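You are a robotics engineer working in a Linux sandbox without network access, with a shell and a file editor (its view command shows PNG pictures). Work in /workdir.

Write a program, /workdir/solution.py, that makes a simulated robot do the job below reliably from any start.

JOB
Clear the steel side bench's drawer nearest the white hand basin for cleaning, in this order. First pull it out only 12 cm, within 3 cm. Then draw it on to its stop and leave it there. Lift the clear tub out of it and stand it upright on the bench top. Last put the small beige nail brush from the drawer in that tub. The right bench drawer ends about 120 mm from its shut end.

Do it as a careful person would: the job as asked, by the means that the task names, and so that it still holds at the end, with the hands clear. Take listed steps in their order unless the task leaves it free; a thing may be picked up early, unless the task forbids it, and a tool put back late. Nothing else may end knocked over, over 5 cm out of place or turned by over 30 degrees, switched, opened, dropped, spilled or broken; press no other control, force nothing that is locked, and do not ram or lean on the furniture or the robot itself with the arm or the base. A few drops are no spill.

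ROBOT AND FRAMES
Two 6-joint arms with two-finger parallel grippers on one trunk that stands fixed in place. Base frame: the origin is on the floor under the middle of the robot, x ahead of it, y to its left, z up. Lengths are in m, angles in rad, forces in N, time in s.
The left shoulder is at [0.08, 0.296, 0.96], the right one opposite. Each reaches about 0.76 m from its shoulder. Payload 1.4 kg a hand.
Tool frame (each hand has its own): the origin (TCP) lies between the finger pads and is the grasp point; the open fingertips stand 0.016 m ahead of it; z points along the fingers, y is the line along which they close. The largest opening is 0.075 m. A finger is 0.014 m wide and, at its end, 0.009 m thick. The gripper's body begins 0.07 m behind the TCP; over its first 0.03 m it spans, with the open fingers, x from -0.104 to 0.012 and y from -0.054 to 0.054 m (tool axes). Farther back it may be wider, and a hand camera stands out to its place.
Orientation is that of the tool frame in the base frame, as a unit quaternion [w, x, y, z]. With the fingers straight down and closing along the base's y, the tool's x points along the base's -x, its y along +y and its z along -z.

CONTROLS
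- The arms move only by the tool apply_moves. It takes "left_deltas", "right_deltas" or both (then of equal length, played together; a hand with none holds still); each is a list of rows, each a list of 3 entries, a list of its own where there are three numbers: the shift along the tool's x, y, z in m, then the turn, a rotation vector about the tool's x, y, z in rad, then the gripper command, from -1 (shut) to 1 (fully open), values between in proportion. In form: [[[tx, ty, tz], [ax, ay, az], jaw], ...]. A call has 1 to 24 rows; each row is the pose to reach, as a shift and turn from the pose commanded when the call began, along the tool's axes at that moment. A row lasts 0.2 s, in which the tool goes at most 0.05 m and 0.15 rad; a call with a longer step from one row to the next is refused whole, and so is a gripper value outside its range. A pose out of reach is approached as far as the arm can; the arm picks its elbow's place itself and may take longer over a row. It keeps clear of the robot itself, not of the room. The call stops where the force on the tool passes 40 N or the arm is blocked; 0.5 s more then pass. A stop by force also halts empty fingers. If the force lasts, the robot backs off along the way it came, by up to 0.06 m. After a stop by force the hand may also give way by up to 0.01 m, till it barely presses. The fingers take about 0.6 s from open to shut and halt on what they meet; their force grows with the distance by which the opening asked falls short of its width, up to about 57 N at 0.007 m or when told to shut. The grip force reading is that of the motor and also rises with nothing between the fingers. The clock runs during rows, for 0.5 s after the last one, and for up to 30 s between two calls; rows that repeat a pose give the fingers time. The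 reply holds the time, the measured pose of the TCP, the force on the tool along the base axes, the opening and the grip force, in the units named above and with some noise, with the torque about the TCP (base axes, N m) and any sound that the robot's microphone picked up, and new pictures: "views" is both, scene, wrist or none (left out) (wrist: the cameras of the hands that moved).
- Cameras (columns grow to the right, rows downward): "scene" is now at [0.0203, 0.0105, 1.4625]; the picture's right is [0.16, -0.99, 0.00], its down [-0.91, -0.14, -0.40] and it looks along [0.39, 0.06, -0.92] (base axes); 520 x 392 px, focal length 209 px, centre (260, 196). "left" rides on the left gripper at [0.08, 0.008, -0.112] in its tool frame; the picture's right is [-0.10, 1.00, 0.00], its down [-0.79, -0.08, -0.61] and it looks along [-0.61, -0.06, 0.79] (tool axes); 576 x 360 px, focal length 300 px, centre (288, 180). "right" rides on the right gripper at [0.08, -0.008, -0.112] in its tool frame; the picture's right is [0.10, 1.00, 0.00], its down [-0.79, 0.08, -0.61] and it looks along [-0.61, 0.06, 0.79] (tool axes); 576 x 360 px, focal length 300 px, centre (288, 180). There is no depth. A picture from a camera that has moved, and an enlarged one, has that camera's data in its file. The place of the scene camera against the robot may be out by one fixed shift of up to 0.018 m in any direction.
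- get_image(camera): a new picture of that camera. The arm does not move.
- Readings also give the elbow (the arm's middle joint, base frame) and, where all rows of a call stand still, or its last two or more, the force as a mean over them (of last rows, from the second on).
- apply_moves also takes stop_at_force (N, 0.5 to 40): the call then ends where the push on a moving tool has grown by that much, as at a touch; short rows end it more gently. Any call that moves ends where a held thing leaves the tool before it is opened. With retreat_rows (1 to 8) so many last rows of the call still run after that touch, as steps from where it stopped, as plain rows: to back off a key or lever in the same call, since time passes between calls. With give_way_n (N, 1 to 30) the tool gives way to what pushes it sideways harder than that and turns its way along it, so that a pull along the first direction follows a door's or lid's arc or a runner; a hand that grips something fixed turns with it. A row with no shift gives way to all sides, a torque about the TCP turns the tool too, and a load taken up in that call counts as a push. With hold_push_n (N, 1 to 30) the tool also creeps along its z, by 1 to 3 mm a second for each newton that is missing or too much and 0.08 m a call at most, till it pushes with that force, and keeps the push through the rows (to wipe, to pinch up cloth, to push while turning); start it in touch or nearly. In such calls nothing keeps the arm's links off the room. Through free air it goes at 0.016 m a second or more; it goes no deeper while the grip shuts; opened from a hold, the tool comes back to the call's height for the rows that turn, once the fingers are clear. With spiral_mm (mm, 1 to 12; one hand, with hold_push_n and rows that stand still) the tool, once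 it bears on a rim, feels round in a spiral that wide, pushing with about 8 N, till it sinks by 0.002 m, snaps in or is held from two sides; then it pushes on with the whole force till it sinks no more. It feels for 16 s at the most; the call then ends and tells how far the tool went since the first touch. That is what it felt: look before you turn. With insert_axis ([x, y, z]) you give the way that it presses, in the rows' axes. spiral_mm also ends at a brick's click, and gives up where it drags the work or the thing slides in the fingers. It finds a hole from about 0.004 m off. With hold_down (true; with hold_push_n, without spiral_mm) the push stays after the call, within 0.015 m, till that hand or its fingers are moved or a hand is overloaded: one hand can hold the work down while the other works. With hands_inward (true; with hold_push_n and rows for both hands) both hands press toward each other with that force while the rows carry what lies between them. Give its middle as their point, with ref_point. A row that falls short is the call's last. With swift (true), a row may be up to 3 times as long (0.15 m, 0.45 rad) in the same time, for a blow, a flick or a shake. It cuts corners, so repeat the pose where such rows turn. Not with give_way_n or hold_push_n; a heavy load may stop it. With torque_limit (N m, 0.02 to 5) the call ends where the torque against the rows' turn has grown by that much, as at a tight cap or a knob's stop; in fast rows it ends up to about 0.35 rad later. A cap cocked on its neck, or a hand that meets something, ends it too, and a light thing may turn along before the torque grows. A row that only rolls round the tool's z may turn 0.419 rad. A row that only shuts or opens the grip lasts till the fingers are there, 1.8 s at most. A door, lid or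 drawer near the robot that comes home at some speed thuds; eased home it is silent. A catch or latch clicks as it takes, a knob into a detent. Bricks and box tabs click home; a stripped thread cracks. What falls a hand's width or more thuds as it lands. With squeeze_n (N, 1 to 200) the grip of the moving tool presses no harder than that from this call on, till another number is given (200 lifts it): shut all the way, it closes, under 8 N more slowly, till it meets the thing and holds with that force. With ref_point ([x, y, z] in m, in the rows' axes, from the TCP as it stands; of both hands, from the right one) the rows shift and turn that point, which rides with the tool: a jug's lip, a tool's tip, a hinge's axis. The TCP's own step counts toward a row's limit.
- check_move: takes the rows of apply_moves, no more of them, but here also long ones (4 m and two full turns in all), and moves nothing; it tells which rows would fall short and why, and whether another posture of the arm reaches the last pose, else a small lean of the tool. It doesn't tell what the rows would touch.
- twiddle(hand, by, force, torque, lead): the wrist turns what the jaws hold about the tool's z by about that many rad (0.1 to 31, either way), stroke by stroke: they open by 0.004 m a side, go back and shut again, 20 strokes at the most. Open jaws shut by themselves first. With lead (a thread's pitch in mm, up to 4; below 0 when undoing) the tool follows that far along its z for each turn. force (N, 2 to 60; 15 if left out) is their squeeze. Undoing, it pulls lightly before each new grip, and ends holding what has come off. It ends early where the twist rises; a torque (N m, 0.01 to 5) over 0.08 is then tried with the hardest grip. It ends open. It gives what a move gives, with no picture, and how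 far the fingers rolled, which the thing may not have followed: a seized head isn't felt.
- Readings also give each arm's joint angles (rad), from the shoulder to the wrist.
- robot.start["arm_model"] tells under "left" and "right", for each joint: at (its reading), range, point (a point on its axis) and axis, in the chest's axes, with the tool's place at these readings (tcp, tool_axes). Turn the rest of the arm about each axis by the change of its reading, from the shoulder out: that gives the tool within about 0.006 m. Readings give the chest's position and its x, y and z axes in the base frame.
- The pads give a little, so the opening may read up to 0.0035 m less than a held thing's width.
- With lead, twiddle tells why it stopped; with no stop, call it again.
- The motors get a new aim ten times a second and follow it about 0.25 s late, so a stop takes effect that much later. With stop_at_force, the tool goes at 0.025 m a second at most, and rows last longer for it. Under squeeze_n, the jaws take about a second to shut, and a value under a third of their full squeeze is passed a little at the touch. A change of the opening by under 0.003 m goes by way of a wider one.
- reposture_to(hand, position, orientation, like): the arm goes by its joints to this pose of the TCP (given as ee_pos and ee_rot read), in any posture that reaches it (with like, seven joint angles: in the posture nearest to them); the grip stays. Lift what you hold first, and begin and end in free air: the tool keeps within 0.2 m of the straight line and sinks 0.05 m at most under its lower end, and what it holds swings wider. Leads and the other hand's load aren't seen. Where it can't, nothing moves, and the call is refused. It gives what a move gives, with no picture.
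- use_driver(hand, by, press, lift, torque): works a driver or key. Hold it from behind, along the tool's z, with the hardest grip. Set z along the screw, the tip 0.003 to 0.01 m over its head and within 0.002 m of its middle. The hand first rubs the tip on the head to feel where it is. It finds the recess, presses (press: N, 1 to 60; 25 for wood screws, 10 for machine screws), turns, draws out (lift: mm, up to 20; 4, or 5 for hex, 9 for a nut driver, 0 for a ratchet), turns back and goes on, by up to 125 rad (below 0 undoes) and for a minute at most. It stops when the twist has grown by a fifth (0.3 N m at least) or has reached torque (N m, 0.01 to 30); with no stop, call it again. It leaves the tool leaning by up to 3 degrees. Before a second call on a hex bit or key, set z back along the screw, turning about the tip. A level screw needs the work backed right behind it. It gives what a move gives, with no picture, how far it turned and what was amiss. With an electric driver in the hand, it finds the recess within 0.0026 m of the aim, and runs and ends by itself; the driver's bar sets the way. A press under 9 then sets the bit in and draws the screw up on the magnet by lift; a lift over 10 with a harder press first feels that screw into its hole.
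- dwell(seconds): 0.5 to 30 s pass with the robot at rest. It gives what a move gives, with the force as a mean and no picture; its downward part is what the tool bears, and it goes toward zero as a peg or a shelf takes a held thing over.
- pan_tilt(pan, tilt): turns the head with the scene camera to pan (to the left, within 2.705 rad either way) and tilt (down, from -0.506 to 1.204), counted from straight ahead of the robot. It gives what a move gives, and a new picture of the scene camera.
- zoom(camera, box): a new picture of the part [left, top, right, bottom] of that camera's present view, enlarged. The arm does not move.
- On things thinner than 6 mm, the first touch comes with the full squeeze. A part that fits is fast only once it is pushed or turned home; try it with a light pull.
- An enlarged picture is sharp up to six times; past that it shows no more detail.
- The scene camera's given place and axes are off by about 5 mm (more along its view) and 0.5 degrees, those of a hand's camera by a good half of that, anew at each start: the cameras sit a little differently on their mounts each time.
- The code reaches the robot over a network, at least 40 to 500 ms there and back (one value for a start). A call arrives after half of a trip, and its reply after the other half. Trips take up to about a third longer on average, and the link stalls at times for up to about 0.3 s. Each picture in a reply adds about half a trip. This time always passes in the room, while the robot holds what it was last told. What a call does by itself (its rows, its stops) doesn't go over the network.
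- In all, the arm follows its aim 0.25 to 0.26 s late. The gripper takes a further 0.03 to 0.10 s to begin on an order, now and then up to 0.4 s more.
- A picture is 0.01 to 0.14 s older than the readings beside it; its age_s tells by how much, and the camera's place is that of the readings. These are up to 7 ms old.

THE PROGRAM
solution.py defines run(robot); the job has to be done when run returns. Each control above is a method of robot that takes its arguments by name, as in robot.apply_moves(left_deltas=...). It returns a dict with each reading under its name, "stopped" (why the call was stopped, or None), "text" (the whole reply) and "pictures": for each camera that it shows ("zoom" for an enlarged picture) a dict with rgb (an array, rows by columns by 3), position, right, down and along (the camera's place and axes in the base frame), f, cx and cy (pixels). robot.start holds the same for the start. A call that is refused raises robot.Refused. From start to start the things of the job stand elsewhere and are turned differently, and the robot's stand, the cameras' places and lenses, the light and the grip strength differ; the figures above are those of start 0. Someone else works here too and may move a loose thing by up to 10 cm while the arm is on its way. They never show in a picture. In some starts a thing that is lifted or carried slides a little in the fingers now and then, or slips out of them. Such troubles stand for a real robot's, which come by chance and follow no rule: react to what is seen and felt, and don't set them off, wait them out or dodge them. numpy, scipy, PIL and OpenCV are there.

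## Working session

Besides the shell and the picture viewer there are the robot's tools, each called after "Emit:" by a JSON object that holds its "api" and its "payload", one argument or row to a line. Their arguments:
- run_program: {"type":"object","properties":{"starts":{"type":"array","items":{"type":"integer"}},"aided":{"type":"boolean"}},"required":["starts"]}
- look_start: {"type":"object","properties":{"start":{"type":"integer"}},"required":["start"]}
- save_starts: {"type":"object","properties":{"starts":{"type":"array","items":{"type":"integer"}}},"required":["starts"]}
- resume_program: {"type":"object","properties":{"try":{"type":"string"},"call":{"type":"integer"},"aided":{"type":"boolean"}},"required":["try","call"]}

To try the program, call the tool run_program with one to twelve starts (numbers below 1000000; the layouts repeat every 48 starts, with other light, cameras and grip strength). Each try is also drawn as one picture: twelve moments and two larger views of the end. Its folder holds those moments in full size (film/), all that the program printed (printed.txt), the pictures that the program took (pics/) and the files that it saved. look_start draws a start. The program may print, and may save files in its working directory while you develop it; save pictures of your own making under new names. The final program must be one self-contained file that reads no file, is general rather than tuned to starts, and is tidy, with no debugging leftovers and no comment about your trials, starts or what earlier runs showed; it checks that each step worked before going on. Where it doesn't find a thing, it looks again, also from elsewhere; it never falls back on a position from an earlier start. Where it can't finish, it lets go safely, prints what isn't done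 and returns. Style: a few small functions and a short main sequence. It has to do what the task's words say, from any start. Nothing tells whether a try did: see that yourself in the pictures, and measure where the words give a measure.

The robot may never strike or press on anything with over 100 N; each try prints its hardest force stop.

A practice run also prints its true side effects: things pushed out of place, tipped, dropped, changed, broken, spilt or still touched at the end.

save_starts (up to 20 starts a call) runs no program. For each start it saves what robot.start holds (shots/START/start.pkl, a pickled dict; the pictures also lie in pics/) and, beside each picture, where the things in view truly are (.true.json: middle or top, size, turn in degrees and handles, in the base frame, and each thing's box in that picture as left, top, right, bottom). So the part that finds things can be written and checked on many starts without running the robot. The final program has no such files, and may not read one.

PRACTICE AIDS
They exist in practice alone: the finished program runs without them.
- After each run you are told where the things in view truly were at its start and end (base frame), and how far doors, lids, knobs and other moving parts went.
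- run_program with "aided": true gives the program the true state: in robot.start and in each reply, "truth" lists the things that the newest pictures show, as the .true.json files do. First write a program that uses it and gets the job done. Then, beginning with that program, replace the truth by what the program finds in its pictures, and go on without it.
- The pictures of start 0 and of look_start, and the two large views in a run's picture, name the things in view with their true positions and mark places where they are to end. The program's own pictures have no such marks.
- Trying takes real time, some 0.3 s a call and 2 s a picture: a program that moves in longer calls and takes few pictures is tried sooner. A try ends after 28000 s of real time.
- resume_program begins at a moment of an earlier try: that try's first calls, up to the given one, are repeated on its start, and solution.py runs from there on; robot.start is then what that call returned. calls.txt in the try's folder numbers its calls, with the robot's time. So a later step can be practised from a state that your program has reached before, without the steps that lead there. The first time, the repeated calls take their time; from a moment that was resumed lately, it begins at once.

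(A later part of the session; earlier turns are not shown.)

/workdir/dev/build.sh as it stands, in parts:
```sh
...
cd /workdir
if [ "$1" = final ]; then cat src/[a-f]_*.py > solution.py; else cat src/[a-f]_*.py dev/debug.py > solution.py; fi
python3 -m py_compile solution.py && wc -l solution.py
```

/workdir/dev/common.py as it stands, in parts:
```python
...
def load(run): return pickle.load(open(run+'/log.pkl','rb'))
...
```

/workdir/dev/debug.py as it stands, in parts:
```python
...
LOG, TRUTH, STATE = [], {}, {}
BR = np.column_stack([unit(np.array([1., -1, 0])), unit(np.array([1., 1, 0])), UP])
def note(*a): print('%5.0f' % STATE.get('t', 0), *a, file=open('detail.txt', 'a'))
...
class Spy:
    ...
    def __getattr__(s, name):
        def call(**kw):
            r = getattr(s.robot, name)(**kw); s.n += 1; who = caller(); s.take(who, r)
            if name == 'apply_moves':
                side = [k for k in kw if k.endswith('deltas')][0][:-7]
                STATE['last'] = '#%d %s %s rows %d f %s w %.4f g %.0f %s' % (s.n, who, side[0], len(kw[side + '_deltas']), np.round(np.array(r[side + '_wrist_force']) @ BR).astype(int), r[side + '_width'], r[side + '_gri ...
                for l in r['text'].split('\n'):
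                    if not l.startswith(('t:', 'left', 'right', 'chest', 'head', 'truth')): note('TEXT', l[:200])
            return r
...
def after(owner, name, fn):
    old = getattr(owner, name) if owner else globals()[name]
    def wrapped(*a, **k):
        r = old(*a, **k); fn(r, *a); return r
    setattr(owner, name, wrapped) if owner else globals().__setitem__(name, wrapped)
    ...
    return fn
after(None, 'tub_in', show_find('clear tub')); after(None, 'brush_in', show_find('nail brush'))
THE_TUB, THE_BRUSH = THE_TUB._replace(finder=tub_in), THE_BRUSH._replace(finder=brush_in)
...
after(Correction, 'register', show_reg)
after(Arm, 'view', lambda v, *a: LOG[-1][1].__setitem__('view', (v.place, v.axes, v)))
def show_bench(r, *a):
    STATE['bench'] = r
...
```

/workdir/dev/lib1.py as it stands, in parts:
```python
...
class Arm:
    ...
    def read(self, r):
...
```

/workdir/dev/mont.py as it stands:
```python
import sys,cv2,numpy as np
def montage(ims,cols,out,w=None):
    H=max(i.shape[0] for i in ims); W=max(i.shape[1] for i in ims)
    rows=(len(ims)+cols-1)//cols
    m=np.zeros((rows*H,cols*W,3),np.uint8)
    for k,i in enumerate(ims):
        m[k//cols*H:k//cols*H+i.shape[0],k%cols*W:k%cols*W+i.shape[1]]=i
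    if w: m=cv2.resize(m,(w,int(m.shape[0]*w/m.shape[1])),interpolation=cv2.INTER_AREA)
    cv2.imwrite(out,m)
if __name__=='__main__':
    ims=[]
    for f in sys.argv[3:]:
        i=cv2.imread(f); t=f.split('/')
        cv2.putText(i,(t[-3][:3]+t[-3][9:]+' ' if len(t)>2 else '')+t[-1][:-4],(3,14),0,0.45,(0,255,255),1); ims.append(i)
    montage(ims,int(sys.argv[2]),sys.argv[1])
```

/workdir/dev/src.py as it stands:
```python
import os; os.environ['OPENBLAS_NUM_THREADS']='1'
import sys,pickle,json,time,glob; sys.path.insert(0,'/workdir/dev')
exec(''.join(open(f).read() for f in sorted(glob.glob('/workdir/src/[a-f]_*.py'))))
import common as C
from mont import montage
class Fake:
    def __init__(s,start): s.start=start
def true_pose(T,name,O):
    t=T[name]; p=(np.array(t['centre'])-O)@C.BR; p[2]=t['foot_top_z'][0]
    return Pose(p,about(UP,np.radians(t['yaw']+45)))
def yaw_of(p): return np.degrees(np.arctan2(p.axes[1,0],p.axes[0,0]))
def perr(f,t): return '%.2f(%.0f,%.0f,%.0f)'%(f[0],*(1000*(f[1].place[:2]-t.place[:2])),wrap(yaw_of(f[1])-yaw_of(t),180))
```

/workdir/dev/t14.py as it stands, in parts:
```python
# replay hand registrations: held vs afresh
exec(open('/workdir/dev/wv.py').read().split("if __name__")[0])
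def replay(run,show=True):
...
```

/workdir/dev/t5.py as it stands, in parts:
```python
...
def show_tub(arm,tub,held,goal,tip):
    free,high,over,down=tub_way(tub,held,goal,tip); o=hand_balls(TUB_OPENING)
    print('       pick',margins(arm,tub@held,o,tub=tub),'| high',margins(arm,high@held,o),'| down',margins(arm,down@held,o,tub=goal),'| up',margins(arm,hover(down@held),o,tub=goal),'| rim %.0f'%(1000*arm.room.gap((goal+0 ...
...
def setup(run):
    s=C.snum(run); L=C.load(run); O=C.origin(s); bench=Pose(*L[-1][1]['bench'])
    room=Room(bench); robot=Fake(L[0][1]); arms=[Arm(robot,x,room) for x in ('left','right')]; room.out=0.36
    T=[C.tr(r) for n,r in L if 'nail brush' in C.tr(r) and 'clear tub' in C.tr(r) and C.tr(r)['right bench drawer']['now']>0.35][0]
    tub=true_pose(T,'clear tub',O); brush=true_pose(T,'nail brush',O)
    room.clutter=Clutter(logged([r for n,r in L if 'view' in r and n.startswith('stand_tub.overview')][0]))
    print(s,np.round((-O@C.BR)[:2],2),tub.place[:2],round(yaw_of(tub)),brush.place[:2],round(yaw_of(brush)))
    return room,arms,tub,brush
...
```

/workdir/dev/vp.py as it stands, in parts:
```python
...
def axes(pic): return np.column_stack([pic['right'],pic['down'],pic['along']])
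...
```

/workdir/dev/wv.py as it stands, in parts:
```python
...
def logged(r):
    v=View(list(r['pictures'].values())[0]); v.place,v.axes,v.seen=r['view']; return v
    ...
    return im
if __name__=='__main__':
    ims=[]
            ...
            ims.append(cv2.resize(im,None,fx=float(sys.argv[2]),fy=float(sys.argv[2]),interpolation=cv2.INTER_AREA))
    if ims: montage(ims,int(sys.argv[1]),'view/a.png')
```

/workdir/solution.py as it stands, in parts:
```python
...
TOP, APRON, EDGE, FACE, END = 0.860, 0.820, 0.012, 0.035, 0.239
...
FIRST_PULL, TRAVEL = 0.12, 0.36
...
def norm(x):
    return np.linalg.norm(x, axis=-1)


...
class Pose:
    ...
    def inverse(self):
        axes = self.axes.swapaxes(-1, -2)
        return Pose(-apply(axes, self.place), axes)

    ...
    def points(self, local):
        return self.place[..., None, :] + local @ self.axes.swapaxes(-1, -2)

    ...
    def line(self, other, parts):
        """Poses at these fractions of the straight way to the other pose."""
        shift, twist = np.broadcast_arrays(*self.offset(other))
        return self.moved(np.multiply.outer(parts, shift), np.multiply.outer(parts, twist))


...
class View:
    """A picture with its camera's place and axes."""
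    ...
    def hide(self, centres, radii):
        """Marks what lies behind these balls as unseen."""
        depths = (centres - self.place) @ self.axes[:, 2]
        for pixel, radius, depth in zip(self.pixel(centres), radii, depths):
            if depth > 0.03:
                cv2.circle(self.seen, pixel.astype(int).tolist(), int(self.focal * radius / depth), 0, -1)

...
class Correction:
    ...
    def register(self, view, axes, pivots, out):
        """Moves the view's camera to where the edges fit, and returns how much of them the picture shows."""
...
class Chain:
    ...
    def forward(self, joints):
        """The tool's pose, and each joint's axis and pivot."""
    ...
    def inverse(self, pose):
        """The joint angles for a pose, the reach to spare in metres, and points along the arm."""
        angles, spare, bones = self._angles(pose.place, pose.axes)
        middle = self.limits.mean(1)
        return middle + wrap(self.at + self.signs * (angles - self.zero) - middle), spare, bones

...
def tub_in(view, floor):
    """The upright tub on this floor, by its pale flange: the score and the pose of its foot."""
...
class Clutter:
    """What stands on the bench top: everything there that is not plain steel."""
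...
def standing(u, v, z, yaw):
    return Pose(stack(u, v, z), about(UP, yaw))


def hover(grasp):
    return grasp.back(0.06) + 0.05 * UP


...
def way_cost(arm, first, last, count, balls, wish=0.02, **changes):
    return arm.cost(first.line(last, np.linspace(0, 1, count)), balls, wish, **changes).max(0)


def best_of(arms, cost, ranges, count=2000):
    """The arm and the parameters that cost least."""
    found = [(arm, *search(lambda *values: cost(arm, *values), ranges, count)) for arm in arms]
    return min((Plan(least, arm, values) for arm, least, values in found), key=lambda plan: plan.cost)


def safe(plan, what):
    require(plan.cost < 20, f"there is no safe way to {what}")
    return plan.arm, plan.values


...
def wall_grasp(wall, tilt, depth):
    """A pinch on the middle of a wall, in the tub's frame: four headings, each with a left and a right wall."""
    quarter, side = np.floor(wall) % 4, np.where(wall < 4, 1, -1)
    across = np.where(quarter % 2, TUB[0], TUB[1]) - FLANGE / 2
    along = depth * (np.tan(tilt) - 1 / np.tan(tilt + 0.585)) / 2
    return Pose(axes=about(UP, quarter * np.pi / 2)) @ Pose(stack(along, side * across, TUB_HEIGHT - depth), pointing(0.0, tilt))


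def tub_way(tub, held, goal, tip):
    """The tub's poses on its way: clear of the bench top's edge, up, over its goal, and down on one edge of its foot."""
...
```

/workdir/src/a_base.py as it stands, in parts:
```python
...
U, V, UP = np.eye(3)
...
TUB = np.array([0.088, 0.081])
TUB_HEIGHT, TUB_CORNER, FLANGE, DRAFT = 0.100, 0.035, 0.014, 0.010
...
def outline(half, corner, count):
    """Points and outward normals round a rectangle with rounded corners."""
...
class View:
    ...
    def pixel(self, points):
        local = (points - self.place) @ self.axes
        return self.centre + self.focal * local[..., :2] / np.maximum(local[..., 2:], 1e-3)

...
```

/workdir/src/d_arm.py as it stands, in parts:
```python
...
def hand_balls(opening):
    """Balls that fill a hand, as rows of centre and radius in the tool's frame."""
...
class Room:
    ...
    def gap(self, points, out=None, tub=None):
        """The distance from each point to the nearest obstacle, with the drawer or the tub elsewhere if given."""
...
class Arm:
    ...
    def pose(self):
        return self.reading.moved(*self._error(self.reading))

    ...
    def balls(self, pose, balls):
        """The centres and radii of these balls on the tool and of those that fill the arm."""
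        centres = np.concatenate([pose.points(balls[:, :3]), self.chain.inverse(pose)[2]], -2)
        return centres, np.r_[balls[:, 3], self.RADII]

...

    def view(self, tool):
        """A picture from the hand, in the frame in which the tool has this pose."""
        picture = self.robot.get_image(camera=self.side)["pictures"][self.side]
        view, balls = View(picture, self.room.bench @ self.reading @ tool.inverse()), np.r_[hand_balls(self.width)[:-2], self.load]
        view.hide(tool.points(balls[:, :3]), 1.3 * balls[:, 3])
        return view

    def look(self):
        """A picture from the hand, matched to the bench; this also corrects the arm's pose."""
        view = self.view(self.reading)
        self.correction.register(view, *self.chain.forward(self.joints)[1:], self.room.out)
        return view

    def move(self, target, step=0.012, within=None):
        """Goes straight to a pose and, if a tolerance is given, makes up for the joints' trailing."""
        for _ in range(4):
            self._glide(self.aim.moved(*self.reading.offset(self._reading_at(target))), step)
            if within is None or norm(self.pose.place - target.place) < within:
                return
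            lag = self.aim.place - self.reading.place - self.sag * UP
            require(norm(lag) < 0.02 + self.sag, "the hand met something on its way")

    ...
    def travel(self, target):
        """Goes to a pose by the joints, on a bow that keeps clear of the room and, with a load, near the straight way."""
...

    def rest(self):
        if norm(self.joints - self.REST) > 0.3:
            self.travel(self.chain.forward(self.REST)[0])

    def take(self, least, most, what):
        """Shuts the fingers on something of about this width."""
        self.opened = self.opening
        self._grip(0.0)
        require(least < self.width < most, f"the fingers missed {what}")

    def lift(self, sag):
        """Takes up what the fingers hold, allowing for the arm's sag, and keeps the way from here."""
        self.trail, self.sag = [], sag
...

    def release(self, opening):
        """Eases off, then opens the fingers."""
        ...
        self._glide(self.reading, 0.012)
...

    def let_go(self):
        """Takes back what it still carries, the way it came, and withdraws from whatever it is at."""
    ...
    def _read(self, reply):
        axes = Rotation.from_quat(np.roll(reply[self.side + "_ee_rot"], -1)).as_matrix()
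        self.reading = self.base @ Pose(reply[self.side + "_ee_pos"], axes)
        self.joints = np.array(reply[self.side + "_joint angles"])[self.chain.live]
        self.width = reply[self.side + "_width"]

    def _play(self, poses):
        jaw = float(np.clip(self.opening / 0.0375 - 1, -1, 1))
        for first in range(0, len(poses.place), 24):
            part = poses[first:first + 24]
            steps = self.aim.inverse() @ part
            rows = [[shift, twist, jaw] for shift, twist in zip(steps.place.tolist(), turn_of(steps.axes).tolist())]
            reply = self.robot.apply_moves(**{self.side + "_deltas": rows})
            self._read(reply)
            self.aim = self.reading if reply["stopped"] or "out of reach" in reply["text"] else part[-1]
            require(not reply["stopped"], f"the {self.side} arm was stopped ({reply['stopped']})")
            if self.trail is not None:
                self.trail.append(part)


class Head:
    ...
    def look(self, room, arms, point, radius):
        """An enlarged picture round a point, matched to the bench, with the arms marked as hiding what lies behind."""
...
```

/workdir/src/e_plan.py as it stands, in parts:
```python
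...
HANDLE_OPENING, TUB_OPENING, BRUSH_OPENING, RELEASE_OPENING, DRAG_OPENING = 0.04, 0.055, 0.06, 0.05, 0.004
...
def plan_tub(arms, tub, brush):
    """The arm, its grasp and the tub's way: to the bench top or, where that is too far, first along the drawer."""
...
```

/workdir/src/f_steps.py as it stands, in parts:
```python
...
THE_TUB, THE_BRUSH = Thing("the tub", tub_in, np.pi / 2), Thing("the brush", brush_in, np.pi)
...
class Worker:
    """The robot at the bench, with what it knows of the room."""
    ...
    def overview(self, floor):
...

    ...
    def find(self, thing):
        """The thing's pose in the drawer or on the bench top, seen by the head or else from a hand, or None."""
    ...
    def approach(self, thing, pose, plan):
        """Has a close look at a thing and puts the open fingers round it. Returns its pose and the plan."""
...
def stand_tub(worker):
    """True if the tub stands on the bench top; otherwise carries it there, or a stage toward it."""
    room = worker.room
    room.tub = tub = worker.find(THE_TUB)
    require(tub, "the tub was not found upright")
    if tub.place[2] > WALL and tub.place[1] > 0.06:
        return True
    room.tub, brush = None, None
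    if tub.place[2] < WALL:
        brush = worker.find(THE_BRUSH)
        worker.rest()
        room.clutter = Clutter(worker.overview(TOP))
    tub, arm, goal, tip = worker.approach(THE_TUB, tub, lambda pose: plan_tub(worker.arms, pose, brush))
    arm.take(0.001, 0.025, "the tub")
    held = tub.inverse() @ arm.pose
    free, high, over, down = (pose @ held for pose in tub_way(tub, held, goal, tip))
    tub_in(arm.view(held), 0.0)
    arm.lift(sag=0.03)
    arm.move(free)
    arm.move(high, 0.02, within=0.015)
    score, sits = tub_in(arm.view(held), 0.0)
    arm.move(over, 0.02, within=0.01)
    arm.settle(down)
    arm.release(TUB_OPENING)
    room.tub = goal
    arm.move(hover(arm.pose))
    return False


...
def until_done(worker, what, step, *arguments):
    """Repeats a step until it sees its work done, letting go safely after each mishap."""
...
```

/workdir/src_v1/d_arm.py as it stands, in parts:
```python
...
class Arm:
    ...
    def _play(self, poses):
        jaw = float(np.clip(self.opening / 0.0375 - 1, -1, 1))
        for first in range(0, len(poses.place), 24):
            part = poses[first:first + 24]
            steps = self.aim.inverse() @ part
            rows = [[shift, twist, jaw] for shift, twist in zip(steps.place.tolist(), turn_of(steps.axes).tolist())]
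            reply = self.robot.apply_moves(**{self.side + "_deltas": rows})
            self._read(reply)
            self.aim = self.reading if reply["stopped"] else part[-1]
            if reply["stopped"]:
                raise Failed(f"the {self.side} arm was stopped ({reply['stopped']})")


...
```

```bash
cd /workdir; python3 - <<'E'
exec(open('/workdir/dev/src.py').read())
for run in ('021_start47','021_start46','019_start20','019_start22','017_start2'):
    L=C.load('runs/'+run)
    for i,(n,r) in enumerate(L):
        ks=[k for k in r if 'reach' in k]
        if ks:
            print(run,i,n,[(k,r[k]) for k in ks]); print([l for l in r['text'].split('\n') if 'reach' in l]); break
    D=open('runs/'+run+'/detail.txt').read().split('\n')
    j=[k for k,l in enumerate(D) if ('#%d '%i) in l][0]
    print('\n'.join(re_[:150] for re_ in [l for l in D[j-3:j+45] if ' l rows' in l][:6]))
E
```

```text
021_start47 80 stand_tub.move [('left hand out of reach, approached as far as the arm can', 'row 14 (row 14: the arm is stretched; short by 0.006 m and 0.0 rad)')]
['left hand out of reach, approached as far as the arm can: row 14 (row 14: the arm is stretched; short by 0.006 m and 0.0 rad)']
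  248 #78 stand_tub.lift l rows 6 f [ 1  0 -3] w 0.0170 g 53  at [ 0.041 -0.254  0.778] lag [ 7 -4 28] 3 | in hand [42 70 11] foot 0.677 tilt 5
  249 #79 stand_tub.move l rows 2 f [ 4  1 -3] w 0.0170 g 52  at [ 0.042 -0.256  0.779] lag [16 -2 32] 5 | in hand [43 69 11] foot 0.677 tilt 5
  253 #80 stand_tub.move l rows 17 f [-2  1 -2] w 0.0169 g 53  at [ 0.057 -0.257  0.977] lag [0 0 0] 0 | in hand [42 66 11] foot 0.878 tilt 4
  254 #81 stand_tub.move l rows 2 f [-3  1 -4] w 0.0169 g 53  at [ 0.05  -0.256  0.971] lag [ 2  2 22] 2 | in hand [43 65 12] foot 0.870 tilt 4
  255 #82 stand_tub.move l rows 2 f [ 0  0 -5] w 0.0169 g 53  at [ 0.05  -0.256  0.972] lag [0 0 0] 0 | in hand [43 65 12] foot 0.872 tilt 4
  257 #83 stand_tub.move l rows 2 f [ 4  1 -7] w 0.0169 g 53  at [ 0.049 -0.255  0.985] lag [2 1 8] 1 | in hand [44 65 12] foot 0.885 tilt 3
021_start46 82 put_brush.carry_brush.move [('left hand out of reach, approached as far as the arm can', 'row 8 (row 8: joint 4 at its end (1 is at the shoulder); short by 0.005 m and 0.0 rad)')]
['left hand out of reach, approached as far as the arm can: row 8 (row 8: joint 4 at its end (1 is at the shoulder); short by 0.005 m and 0.0 rad)']
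  192 #80 put_brush.carry_brush.lift l rows 3 f [ 4  1 -3] w 0.0348 g 59  at [-0.14  -0.229  0.717] lag [ 3  0 11] 1 | in hand [-4  2 17] foot 0.682 t
  195 #81 put_brush.carry_brush.move l rows 14 f [ 2 -1 -3] w 0.0348 g 59  at [-0.149 -0.226  0.826] lag [ 4  2 12] 1 | in hand [-5  0 17] foot 0.790 
  198 #82 put_brush.carry_brush.move l rows 8 f [-3  0 -1] w 0.0348 g 59  at [-0.147 -0.225  0.939] lag [0 0 0] 0 | in hand [-5  0 16] foot 0.906 tilt
  206 #84 put_brush.carry_brush.travel l rows 7 f [-11  -7  -6] w 0.0348 g 59  at [-0.095  0.066  1.026] lag [2 2 0] 0 | in hand [-9  2 15] foot 0.978
  211 #87 put_brush.carry_brush.move l rows 1 f [1 0 0] w 0.0348 g 59  at [-0.093  0.067  1.027] lag [1 2 0] 0 | in hand [-8  3 15] foot 0.977 tilt 39
  214 #88 put_brush.carry_brush.move l rows 10 f [7 4 1] w 0.0348 g 59  at [-0.092  0.067  0.939] lag [0 2 8] 1 | in hand [-7  5 15] foot 0.889 tilt 3
019_start20 3 pull_drawer.rest.rest.travel [('left hand out of reach, approached as far as the arm can', "row 14 (row 14: the arm would meet the robot's body; short by 0.009 m and 0.052 rad)")]
["left hand out of reach, approached as far as the arm can: row 14 (row 14: the arm would meet the robot's body; short by 0.009 m and 0.052 rad)"]Traceback (most recent call last):
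  File "<stdin>", line 9, in <module>
IndexError: list index out of range
```

```bash
cd /workdir; cat > dev/held.py <<'E'
exec(open('/workdir/dev/wv.py').read().split("if __name__")[0])
ims=[]
for run in sys.argv[1:]:
    L=C.load('runs/'+run)
    for i,(n,r) in enumerate(L):
        if n=='stand_tub.view':
            v=logged(r); im=v.rgb[:,:,::-1].copy()
            o,nn=outline(TUB,TUB_CORNER,14)
            for P in (o,o-FLANGE*nn):
                for p in v.pixel(P+0.096*UP):
                    if np.abs(p).max()<2000: cv2.circle(im,np.rint(p).astype(int).tolist(),1,(0,0,255),-1)
            cv2.putText(im,'%s #%d'%(run,i),(3,14),0,0.5,(0,255,255),1); ims.append(cv2.resize(im,None,fx=0.7,fy=0.7,interpolation=cv2.INTER_AREA))
montage(ims[:12],4,'view/a.png')
E
python3 dev/held.py 021_start39 021_start41 021_start42 021_start45 021_start46 021_start31
```

```text
(no output)
```

View /workdir/view/a.png

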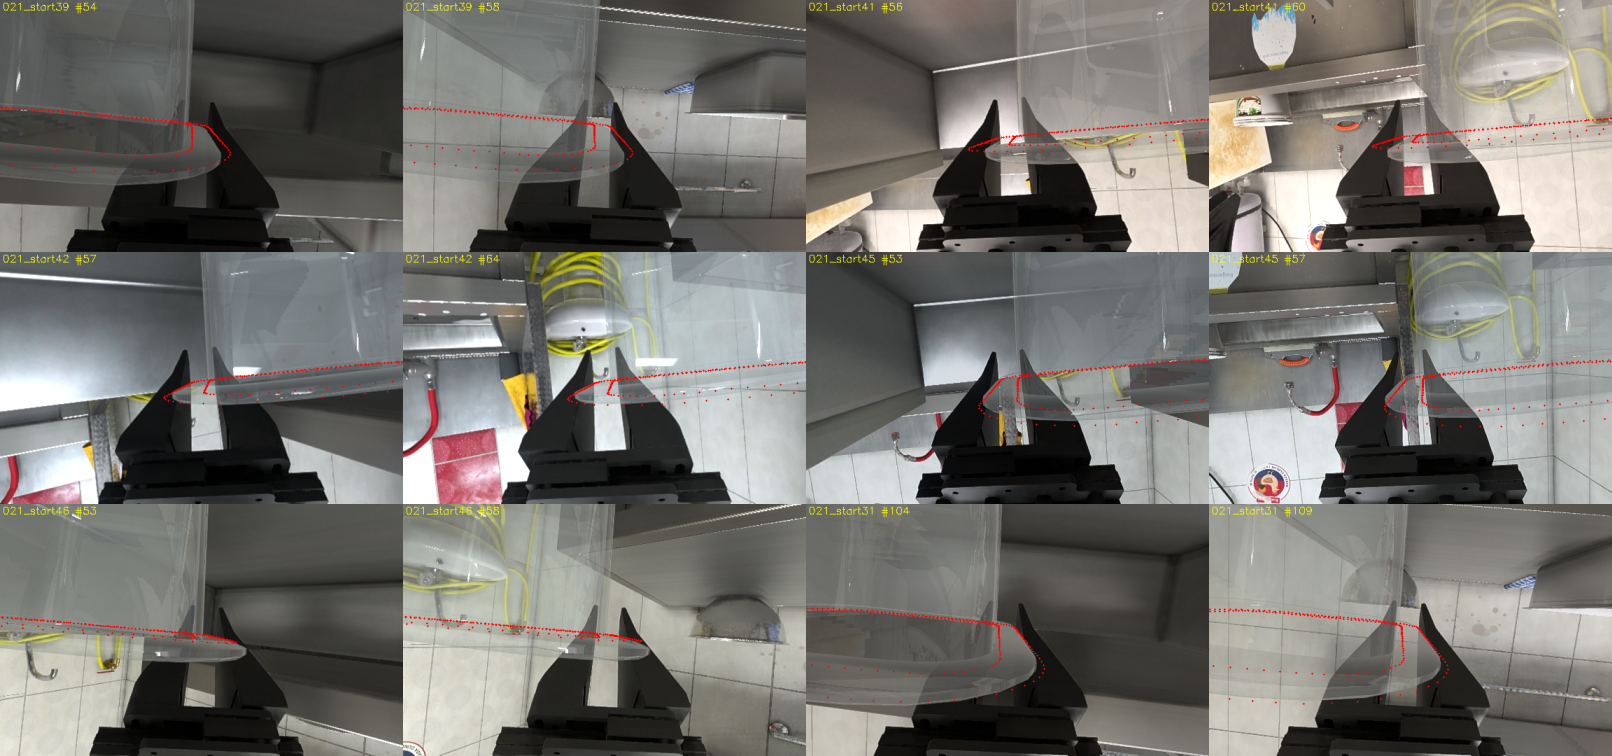

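```bash
cd /workdir; python3 - <<'E'
exec(open('/workdir/dev/wv.py').read().split("if __name__")[0])
ims=[]
for run in ('020_start38','021_start38'):
    L=C.load('runs/'+run)
    k=[i for i,(n,r) in enumerate(L) if 'let_go' in n][0]
    vs=[(i,n,r) for i,(n,r) in enumerate(L) if i>k and 'view' in r][:6]
    for j in (0,2,4):
        i,n,r=vs[j]; v=logged(r); im=v.rgb[:,:,::-1].copy(); im=cv2.resize(im,(560,int(560*im.shape[0]/im.shape[1])))
        cv2.putText(im,'%s #%d'%(run,i),(3,14),0,0.5,(0,255,255),1); ims.append(im)
    print([t for t in vs[0][2]['truth'] if t['name']=='clear tub'])
montage(ims,3,'view/a.png')
E
```

```text
[{'name': 'clear tub', 'centre': [0.464, -0.114, 0.758], 'size': [0.176, 0.162, 0.1], 'yaw': 8.0, 'tilt': 78, 'foot_top_z': [0.661, 0.854]}]
[{'name': 'clear tub', 'centre': [0.555, -0.197, 0.751], 'size': [0.176, 0.162, 0.1], 'yaw': 139.0, 'tilt': 78, 'foot_top_z': [0.661, 0.84]}]
```

View /workdir/view/a.png

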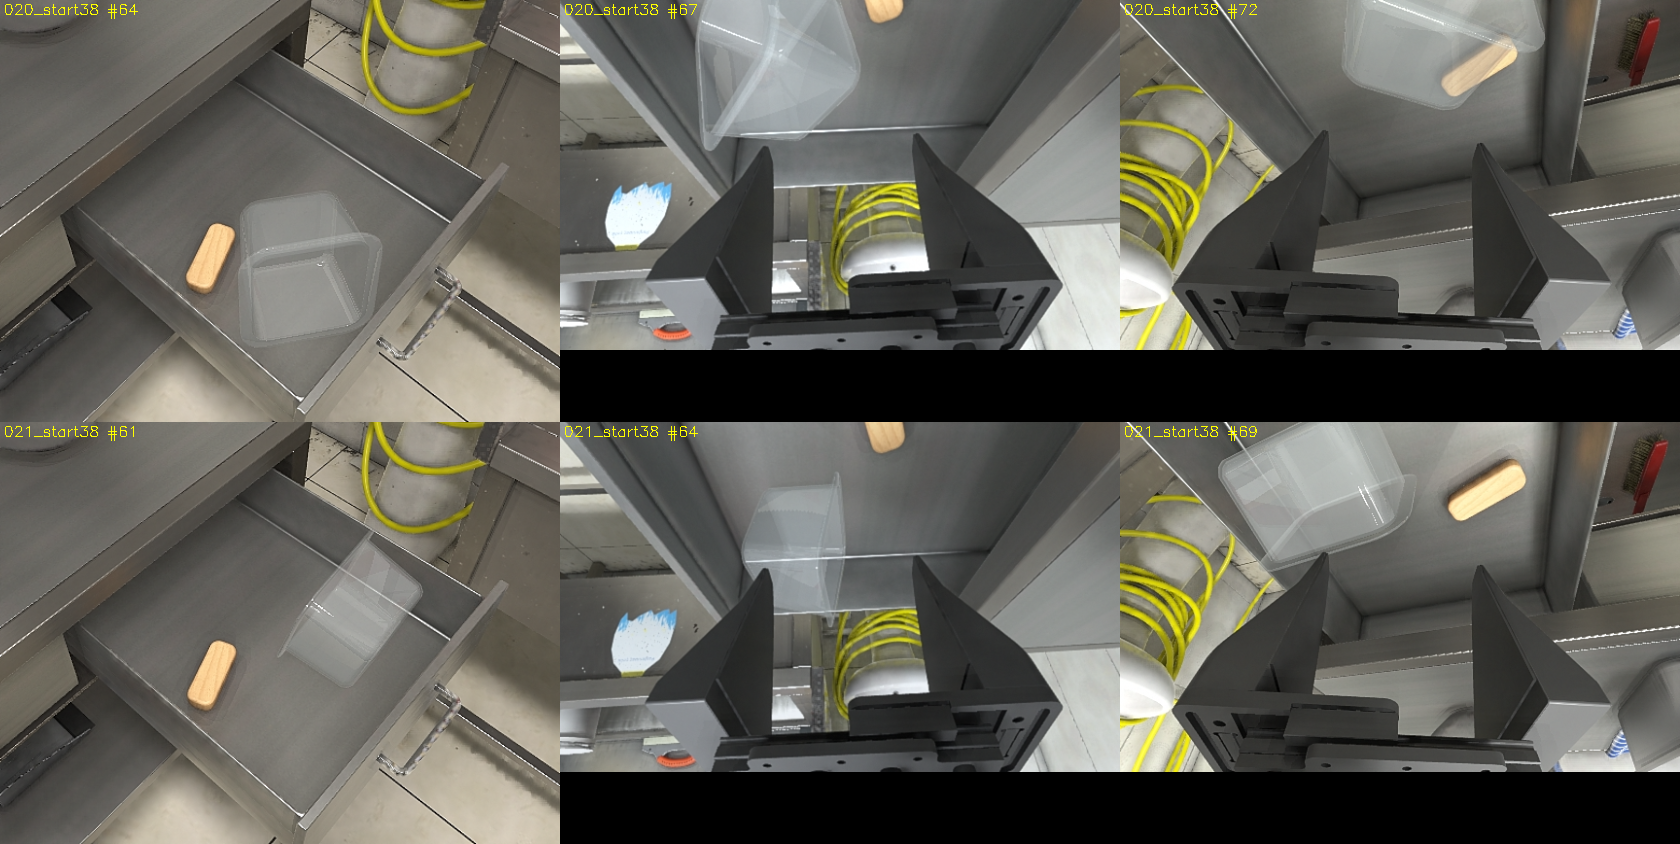

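```bash
cd /workdir; grep -E 'search plan_tub' runs/021_start31/detail.txt | cut -c1-150 | head -24; python3 - <<'E'
exec(open('/workdir/dev/t5.py').read().split("if __name__")[0])
room,arms,tub,brush=setup('runs/021_start31')
arm,held,_,goal,tip=plan_tub(arms,tub,brush); show_tub(arm,tub,held,goal,tip)
p=tub@held; c,r=arm.balls(p,hand_balls(TUB_OPENING)); g=room.gap(c)-r
print(p.place,p.axes[:,2].round(2))
for i in np.argsort(g)[:6]: print(i,c[i].round(3),r[i],g[i].round(4),hand_balls(TUB_OPENING)[i] if i<34 else '')
E
python3 dev/wv.py 3 0.9 021_start31:45,47,48; ls runs/021_start31/film | head -20
```

```text
   90   search plan_tub 16.5 [7.743, 1.1, 0.014, -0.1, 0.136, 0.305, 0.044]
   90   search plan_tub 2.9 [0.095, 1.032, 0.014, -0.102, 0.1, 0.462, 0.261]
   90   search plan_tub 3.0 [0.046, -0.18, -0.275, 0.253, 1.094, 0.014, -0.065, 0.114, -0.059, 0.093]
   90   search plan_tub 1.8 [0.047, -0.088, 0.134, -0.546, 0.856, 0.017, -0.108, 0.102, 0.355, 0.386]
   90   search plan_tub 3.2 [0.032, -0.101, 0.646, 0.937, 7.8, 1.1, 0.014]
   90   search plan_tub 4.0 [0.036, -0.088, 0.457, 0.815, 0.553, 1.031, 0.014]
  163   search plan_tub 20.7 [7.592, 1.1, 0.014, -0.109, 0.13, -0.167, 0.042]
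  163   search plan_tub 2.8 [0.369, 1.014, 0.014, -0.092, 0.1, 0.397, 0.25]
  163   search plan_tub 2.7 [0.031, -0.08, -0.507, 0.239, 1.016, 0.014, -0.085, 0.159, 0.124, 0.218]
  163   search plan_tub 1.9 [0.06, -0.114, 0.139, -0.277, 0.835, 0.014, -0.094, 0.106, 0.253, 0.407]
  163   search plan_tub 3.9 [0.037, -0.094, 0.513, 0.129, 7.589, 1.1, 0.014]
  163   search plan_tub 3.6 [0.038, -0.097, 0.539, 0.0, 0.552, 1.013, 0.014]
  236   search plan_tub 20.7 [7.919, 1.1, 0.014, -0.107, 0.127, -0.151, 0.059]
  236   search plan_tub 2.6 [0.225, 1.013, 0.014, -0.1, 0.105, 0.445, 0.264]
  236   search plan_tub 2.6 [0.028, -0.08, -0.523, 1.0, 0.988, 0.014, -0.082, 0.136, -0.084, 0.25]
  236   search plan_tub 1.7 [0.048, -0.083, 0.332, -0.733, 0.875, 0.014, -0.111, 0.114, 0.398, 0.376]
  236   search plan_tub 3.8 [0.034, -0.098, 0.58, 0.119, 7.999, 1.1, 0.014]
  236   search plan_tub 3.5 [0.034, -0.101, 0.586, 0.413, 7.7, 1.1, 0.018]
  303   search plan_tub 20.7 [7.456, 1.1, 0.014, -0.101, 0.128, 0.006, 0.026]
  303   search plan_tub 2.6 [0.72, 1.018, 0.014, -0.11, 0.104, 0.458, 0.223]
  303   search plan_tub 3.1 [0.034, -0.086, -0.564, 0.411, 1.053, 0.014, -0.024, 0.112, 0.017, 0.165]
  303   search plan_tub 1.6 [0.06, -0.122, 0.166, -0.708, 0.785, 0.021, -0.105, 0.103, 0.337, 0.393]
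  303   search plan_tub 3.8 [0.034, -0.099, 0.586, 0.47, 7.999, 1.1, 0.014]
  303   search plan_tub 3.1 [0.035, -0.101, 0.582, 0.812, 7.923, 1.1, 0.018]
31 [-0.46 -0.45] [ 0.077 -0.03 ] -98 [-0.087 -0.166] -152
    tub r [21.   3.5] [2.573, 1.041, 0.014, -0.089, 0.095, 0.743, 0.316] 7s
    tub r [2.7 1.8] [0.055, -0.123, 0.329, -0.248, 0.873, 0.014, -0.111, 0.113, 0.369, 0.417] 8s
    tub l [4.1 4.3] [0.035, -0.098, 0.64, 2.595, 5.736, 1.1, 0.014] 20s
       pick gap 7(b17) spare 61 play 0.90(j1) | high gap 120(b39) spare 87 play 1.29(j4) | down gap 13(b18) spare 32 play 0.71(j4) | up gap 66(b0) spare 48 play 0.63(j4) | rim 46
[ 0.006 -0.008  0.767] [ 0.12  0.85 -0.51]
17 [-0.034 -0.006  0.865] 0.012 0.0069 [-0.083  0.04  -0.053  0.012]
15 [-0.033 -0.006  0.836] 0.011 0.007 [-0.058  0.038 -0.038  0.011]
9 [-0.031 -0.005  0.81 ] 0.009 0.0109 [-0.036  0.036 -0.024  0.009]
16 [ 0.044 -0.017  0.865] 0.012 0.0176 [-0.083 -0.04  -0.053  0.012]
14 [ 0.043 -0.017  0.836] 0.011 0.0177 [-0.058 -0.038 -0.038  0.011]
8 [ 0.041 -0.015  0.81 ] 0.009 0.0202 [-0.036 -0.036 -0.024  0.009]
00_0s.png
01_17s.png
02_40s.png
03_68s.png
04_90s.png
05_143s.png
06_173s.png
07_236s.png
08_311s.png
09_407s.png
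10_482s.png
11_541s.png
```

View /workdir/view/a.png

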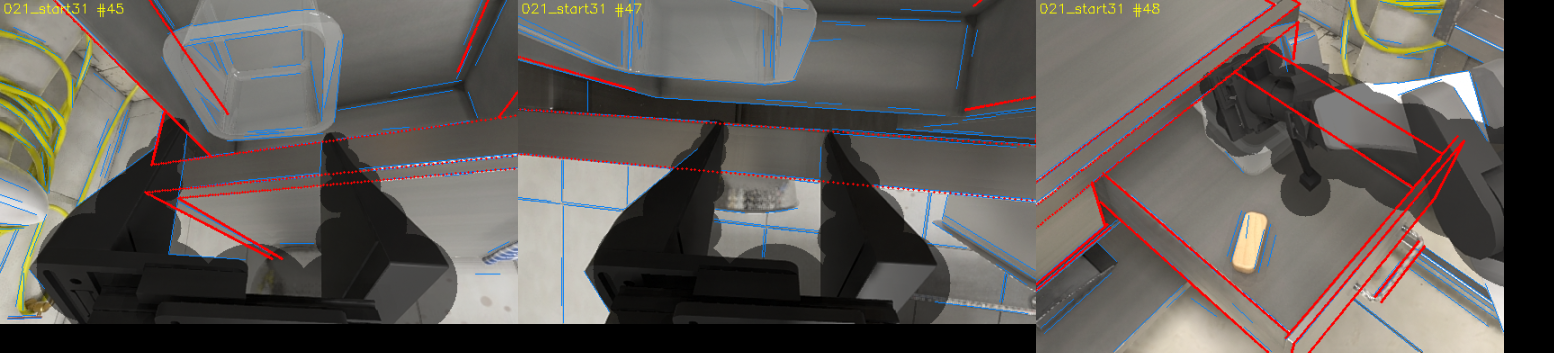

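```bash
cd /workdir; python3 - <<'E'
p='src/d_arm.py'; s=open(p).read()
old=s[s.index("    def view(self, tool):"):s.index("    def move(self, target")]
new='''    def look(self):
        """A picture from the hand, matched to the bench; this also corrects the arm's pose."""
        view = View(self.robot.get_image(camera=self.side)["pictures"][self.side], self.room.bench)
        balls = np.r_[hand_balls(self.width)[:-2], self.load]
        view.hide(self.reading.points(balls[:, :3]), 1.3 * balls[:, 3])
        self.correction.register(view, *self.chain.forward(self.joints)[1:], self.room.out)
        return view

'''
s=s.replace(old,new)
s=s.replace('''    def rest(self):
        if norm(self.joints - self.REST) > 0.3:
            self.travel(self.chain.forward(self.REST)[0])
''','''    def rest(self):
        """Goes out of the way, and commands that pose outright: rows that fell short leave the robot's aim elsewhere."""
        if norm(self.joints - self.REST) > 0.3:
            self.travel(self.chain.forward(self.REST)[0])
            aim = self.room.bench @ self.aim
            with suppress(self.robot.Refused):
                self._read(self.robot.reposture_to(hand=self.side, position=aim.place.tolist(), like=self.posture,
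                                                   orientation=np.roll(Rotation.from_matrix(aim.axes).as_quat(), 1).tolist()))
''')
s=s.replace('''        self.joints = np.array(reply[self.side + "_joint angles"])[self.chain.live]
        self.width = reply[self.side + "_width"]
''','''        self.posture, self.width = list(reply[self.side + "_joint angles"]), reply[self.side + "_width"]
        self.joints = np.array(self.posture)[self.chain.live]
''')
s=s.replace('''self.reading if reply["stopped"] or "out of reach" in reply["text"] else part[-1]''','''self.reading if reply["stopped"] else part[-1]''')
open(p,'w').write(s)
p='src/f_steps.py'; s=open(p).read()
s=s.replace("    score, sits = tub_in(arm.view(held), 0.0)\n","").replace("    tub_in(arm.view(held), 0.0)\n","")
open(p,'w').write(s)
p='dev/debug.py'; s=open(p).read()
s=s.replace("""
after(Arm, 'view', lambda v, *a: LOG[-1][1].__setitem__('view', (v.place, v.axes, v)))""","")
s=s.replace("""            r = getattr(s.robot, name)(**kw); s.n += 1;""","""            try: r = getattr(s.robot, name)(**kw)
            except s.Refused as e: note('TEXT refused', name, e); raise
            s.n += 1;""")
s=s.replace("""            if name == 'apply_moves':""","""            if name == 'reposture_to': note('#%d reposture' % s.n, kw['hand'], np.round(1000 * (np.array(kw['position']) - r[kw['hand'] + '_ee_pos'])), [l[:150] for l in r['text'].split('\\n') if not l.startswith(('t:', 'left_', 'right_', 'chest', 'head', 'truth'))])
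            if name == 'apply_moves':""")
open(p,'w').write(s)
E
cat > dev/drop.py <<'E'


def run(robot):
    worker = Worker(robot); room = worker.room
    until_done(worker, "pull", pull_drawer, TRAVEL)
    rng = np.random.default_rng(int(abs(robot.start['left_ee_pos'][0]) * 1e4))
    plans = {}
    for k in range(4):
        tub = worker.find(THE_TUB)
        t = TRUTH['clear tub']; print('tub', np.round((np.array(t['centre']) - STATE['O']) @ BR, 3), t['tilt'], t['foot_top_z'], 'found' if tub else 'not found')
        if t['tilt'] > 8 or not tub or k == 3: break
        room.clutter = room.clutter or Clutter(worker.overview(TOP))
        def plan(pose):
            def cost(arm, *grip):
                held = wall_grasp(*grip); free, high, _, _ = tub_way(pose, held, standing(0 * grip[0], 0.1, TOP, 0 * grip[0]), 0 * grip[0])
                return way_cost(arm, hover(pose @ held), pose @ held, 3, hand_balls(TUB_OPENING), tub=pose) + arm.cost(high @ held, hand_balls(FLANGE)) + 2 * (grip[1] - 0.9) ** 2 + 40 * (0.035 - grip[2])
            arm, grip = safe(best_of(worker.arms, cost, [(0, 7.999), (0, 1.1), (0.014, 0.035)]), 'x')
            return arm, wall_grasp(*grip), TUB_OPENING
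        try:
            tub, arm = worker.approach(THE_TUB, tub, plan)
            arm.take(0.001, 0.025, "the tub")
            held = tub.inverse() @ arm.pose
            free, high, over, down = (pose @ held for pose in tub_way(tub, held, standing(0, 0.1, TOP, 0), 0.0))
            arm.lift(sag=0.03); arm.move(free); part = rng.uniform(0.6, 1.0)
            arm.move(free.line(high, part), 0.02)
            for n in (6, 3, 1):
                r = robot.apply_moves(**{arm.side + '_deltas': [[[0, 0, 0], [0, 0, 0], -1]] * 5}, squeeze_n=n)
                if r[arm.side + '_width'] < 0.001: break
            print('drop from', round(part, 2), 'at', n, r[arm.side + '_width'])
            robot.apply_moves(**{arm.side + '_deltas': [[[0, 0, 0], [0, 0, 0], 0.4]] * 3}, squeeze_n=200)
            arm.aim = arm.reading; arm.release(TUB_OPENING); arm.move(hover(arm.pose))
        except Failed as e:
            print(e); worker.let_go()
E
cat src/[a-f]_*.py dev/drop.py dev/debug.py > solution.py; python3 -m py_compile solution.py
```

```text
(no output)
```

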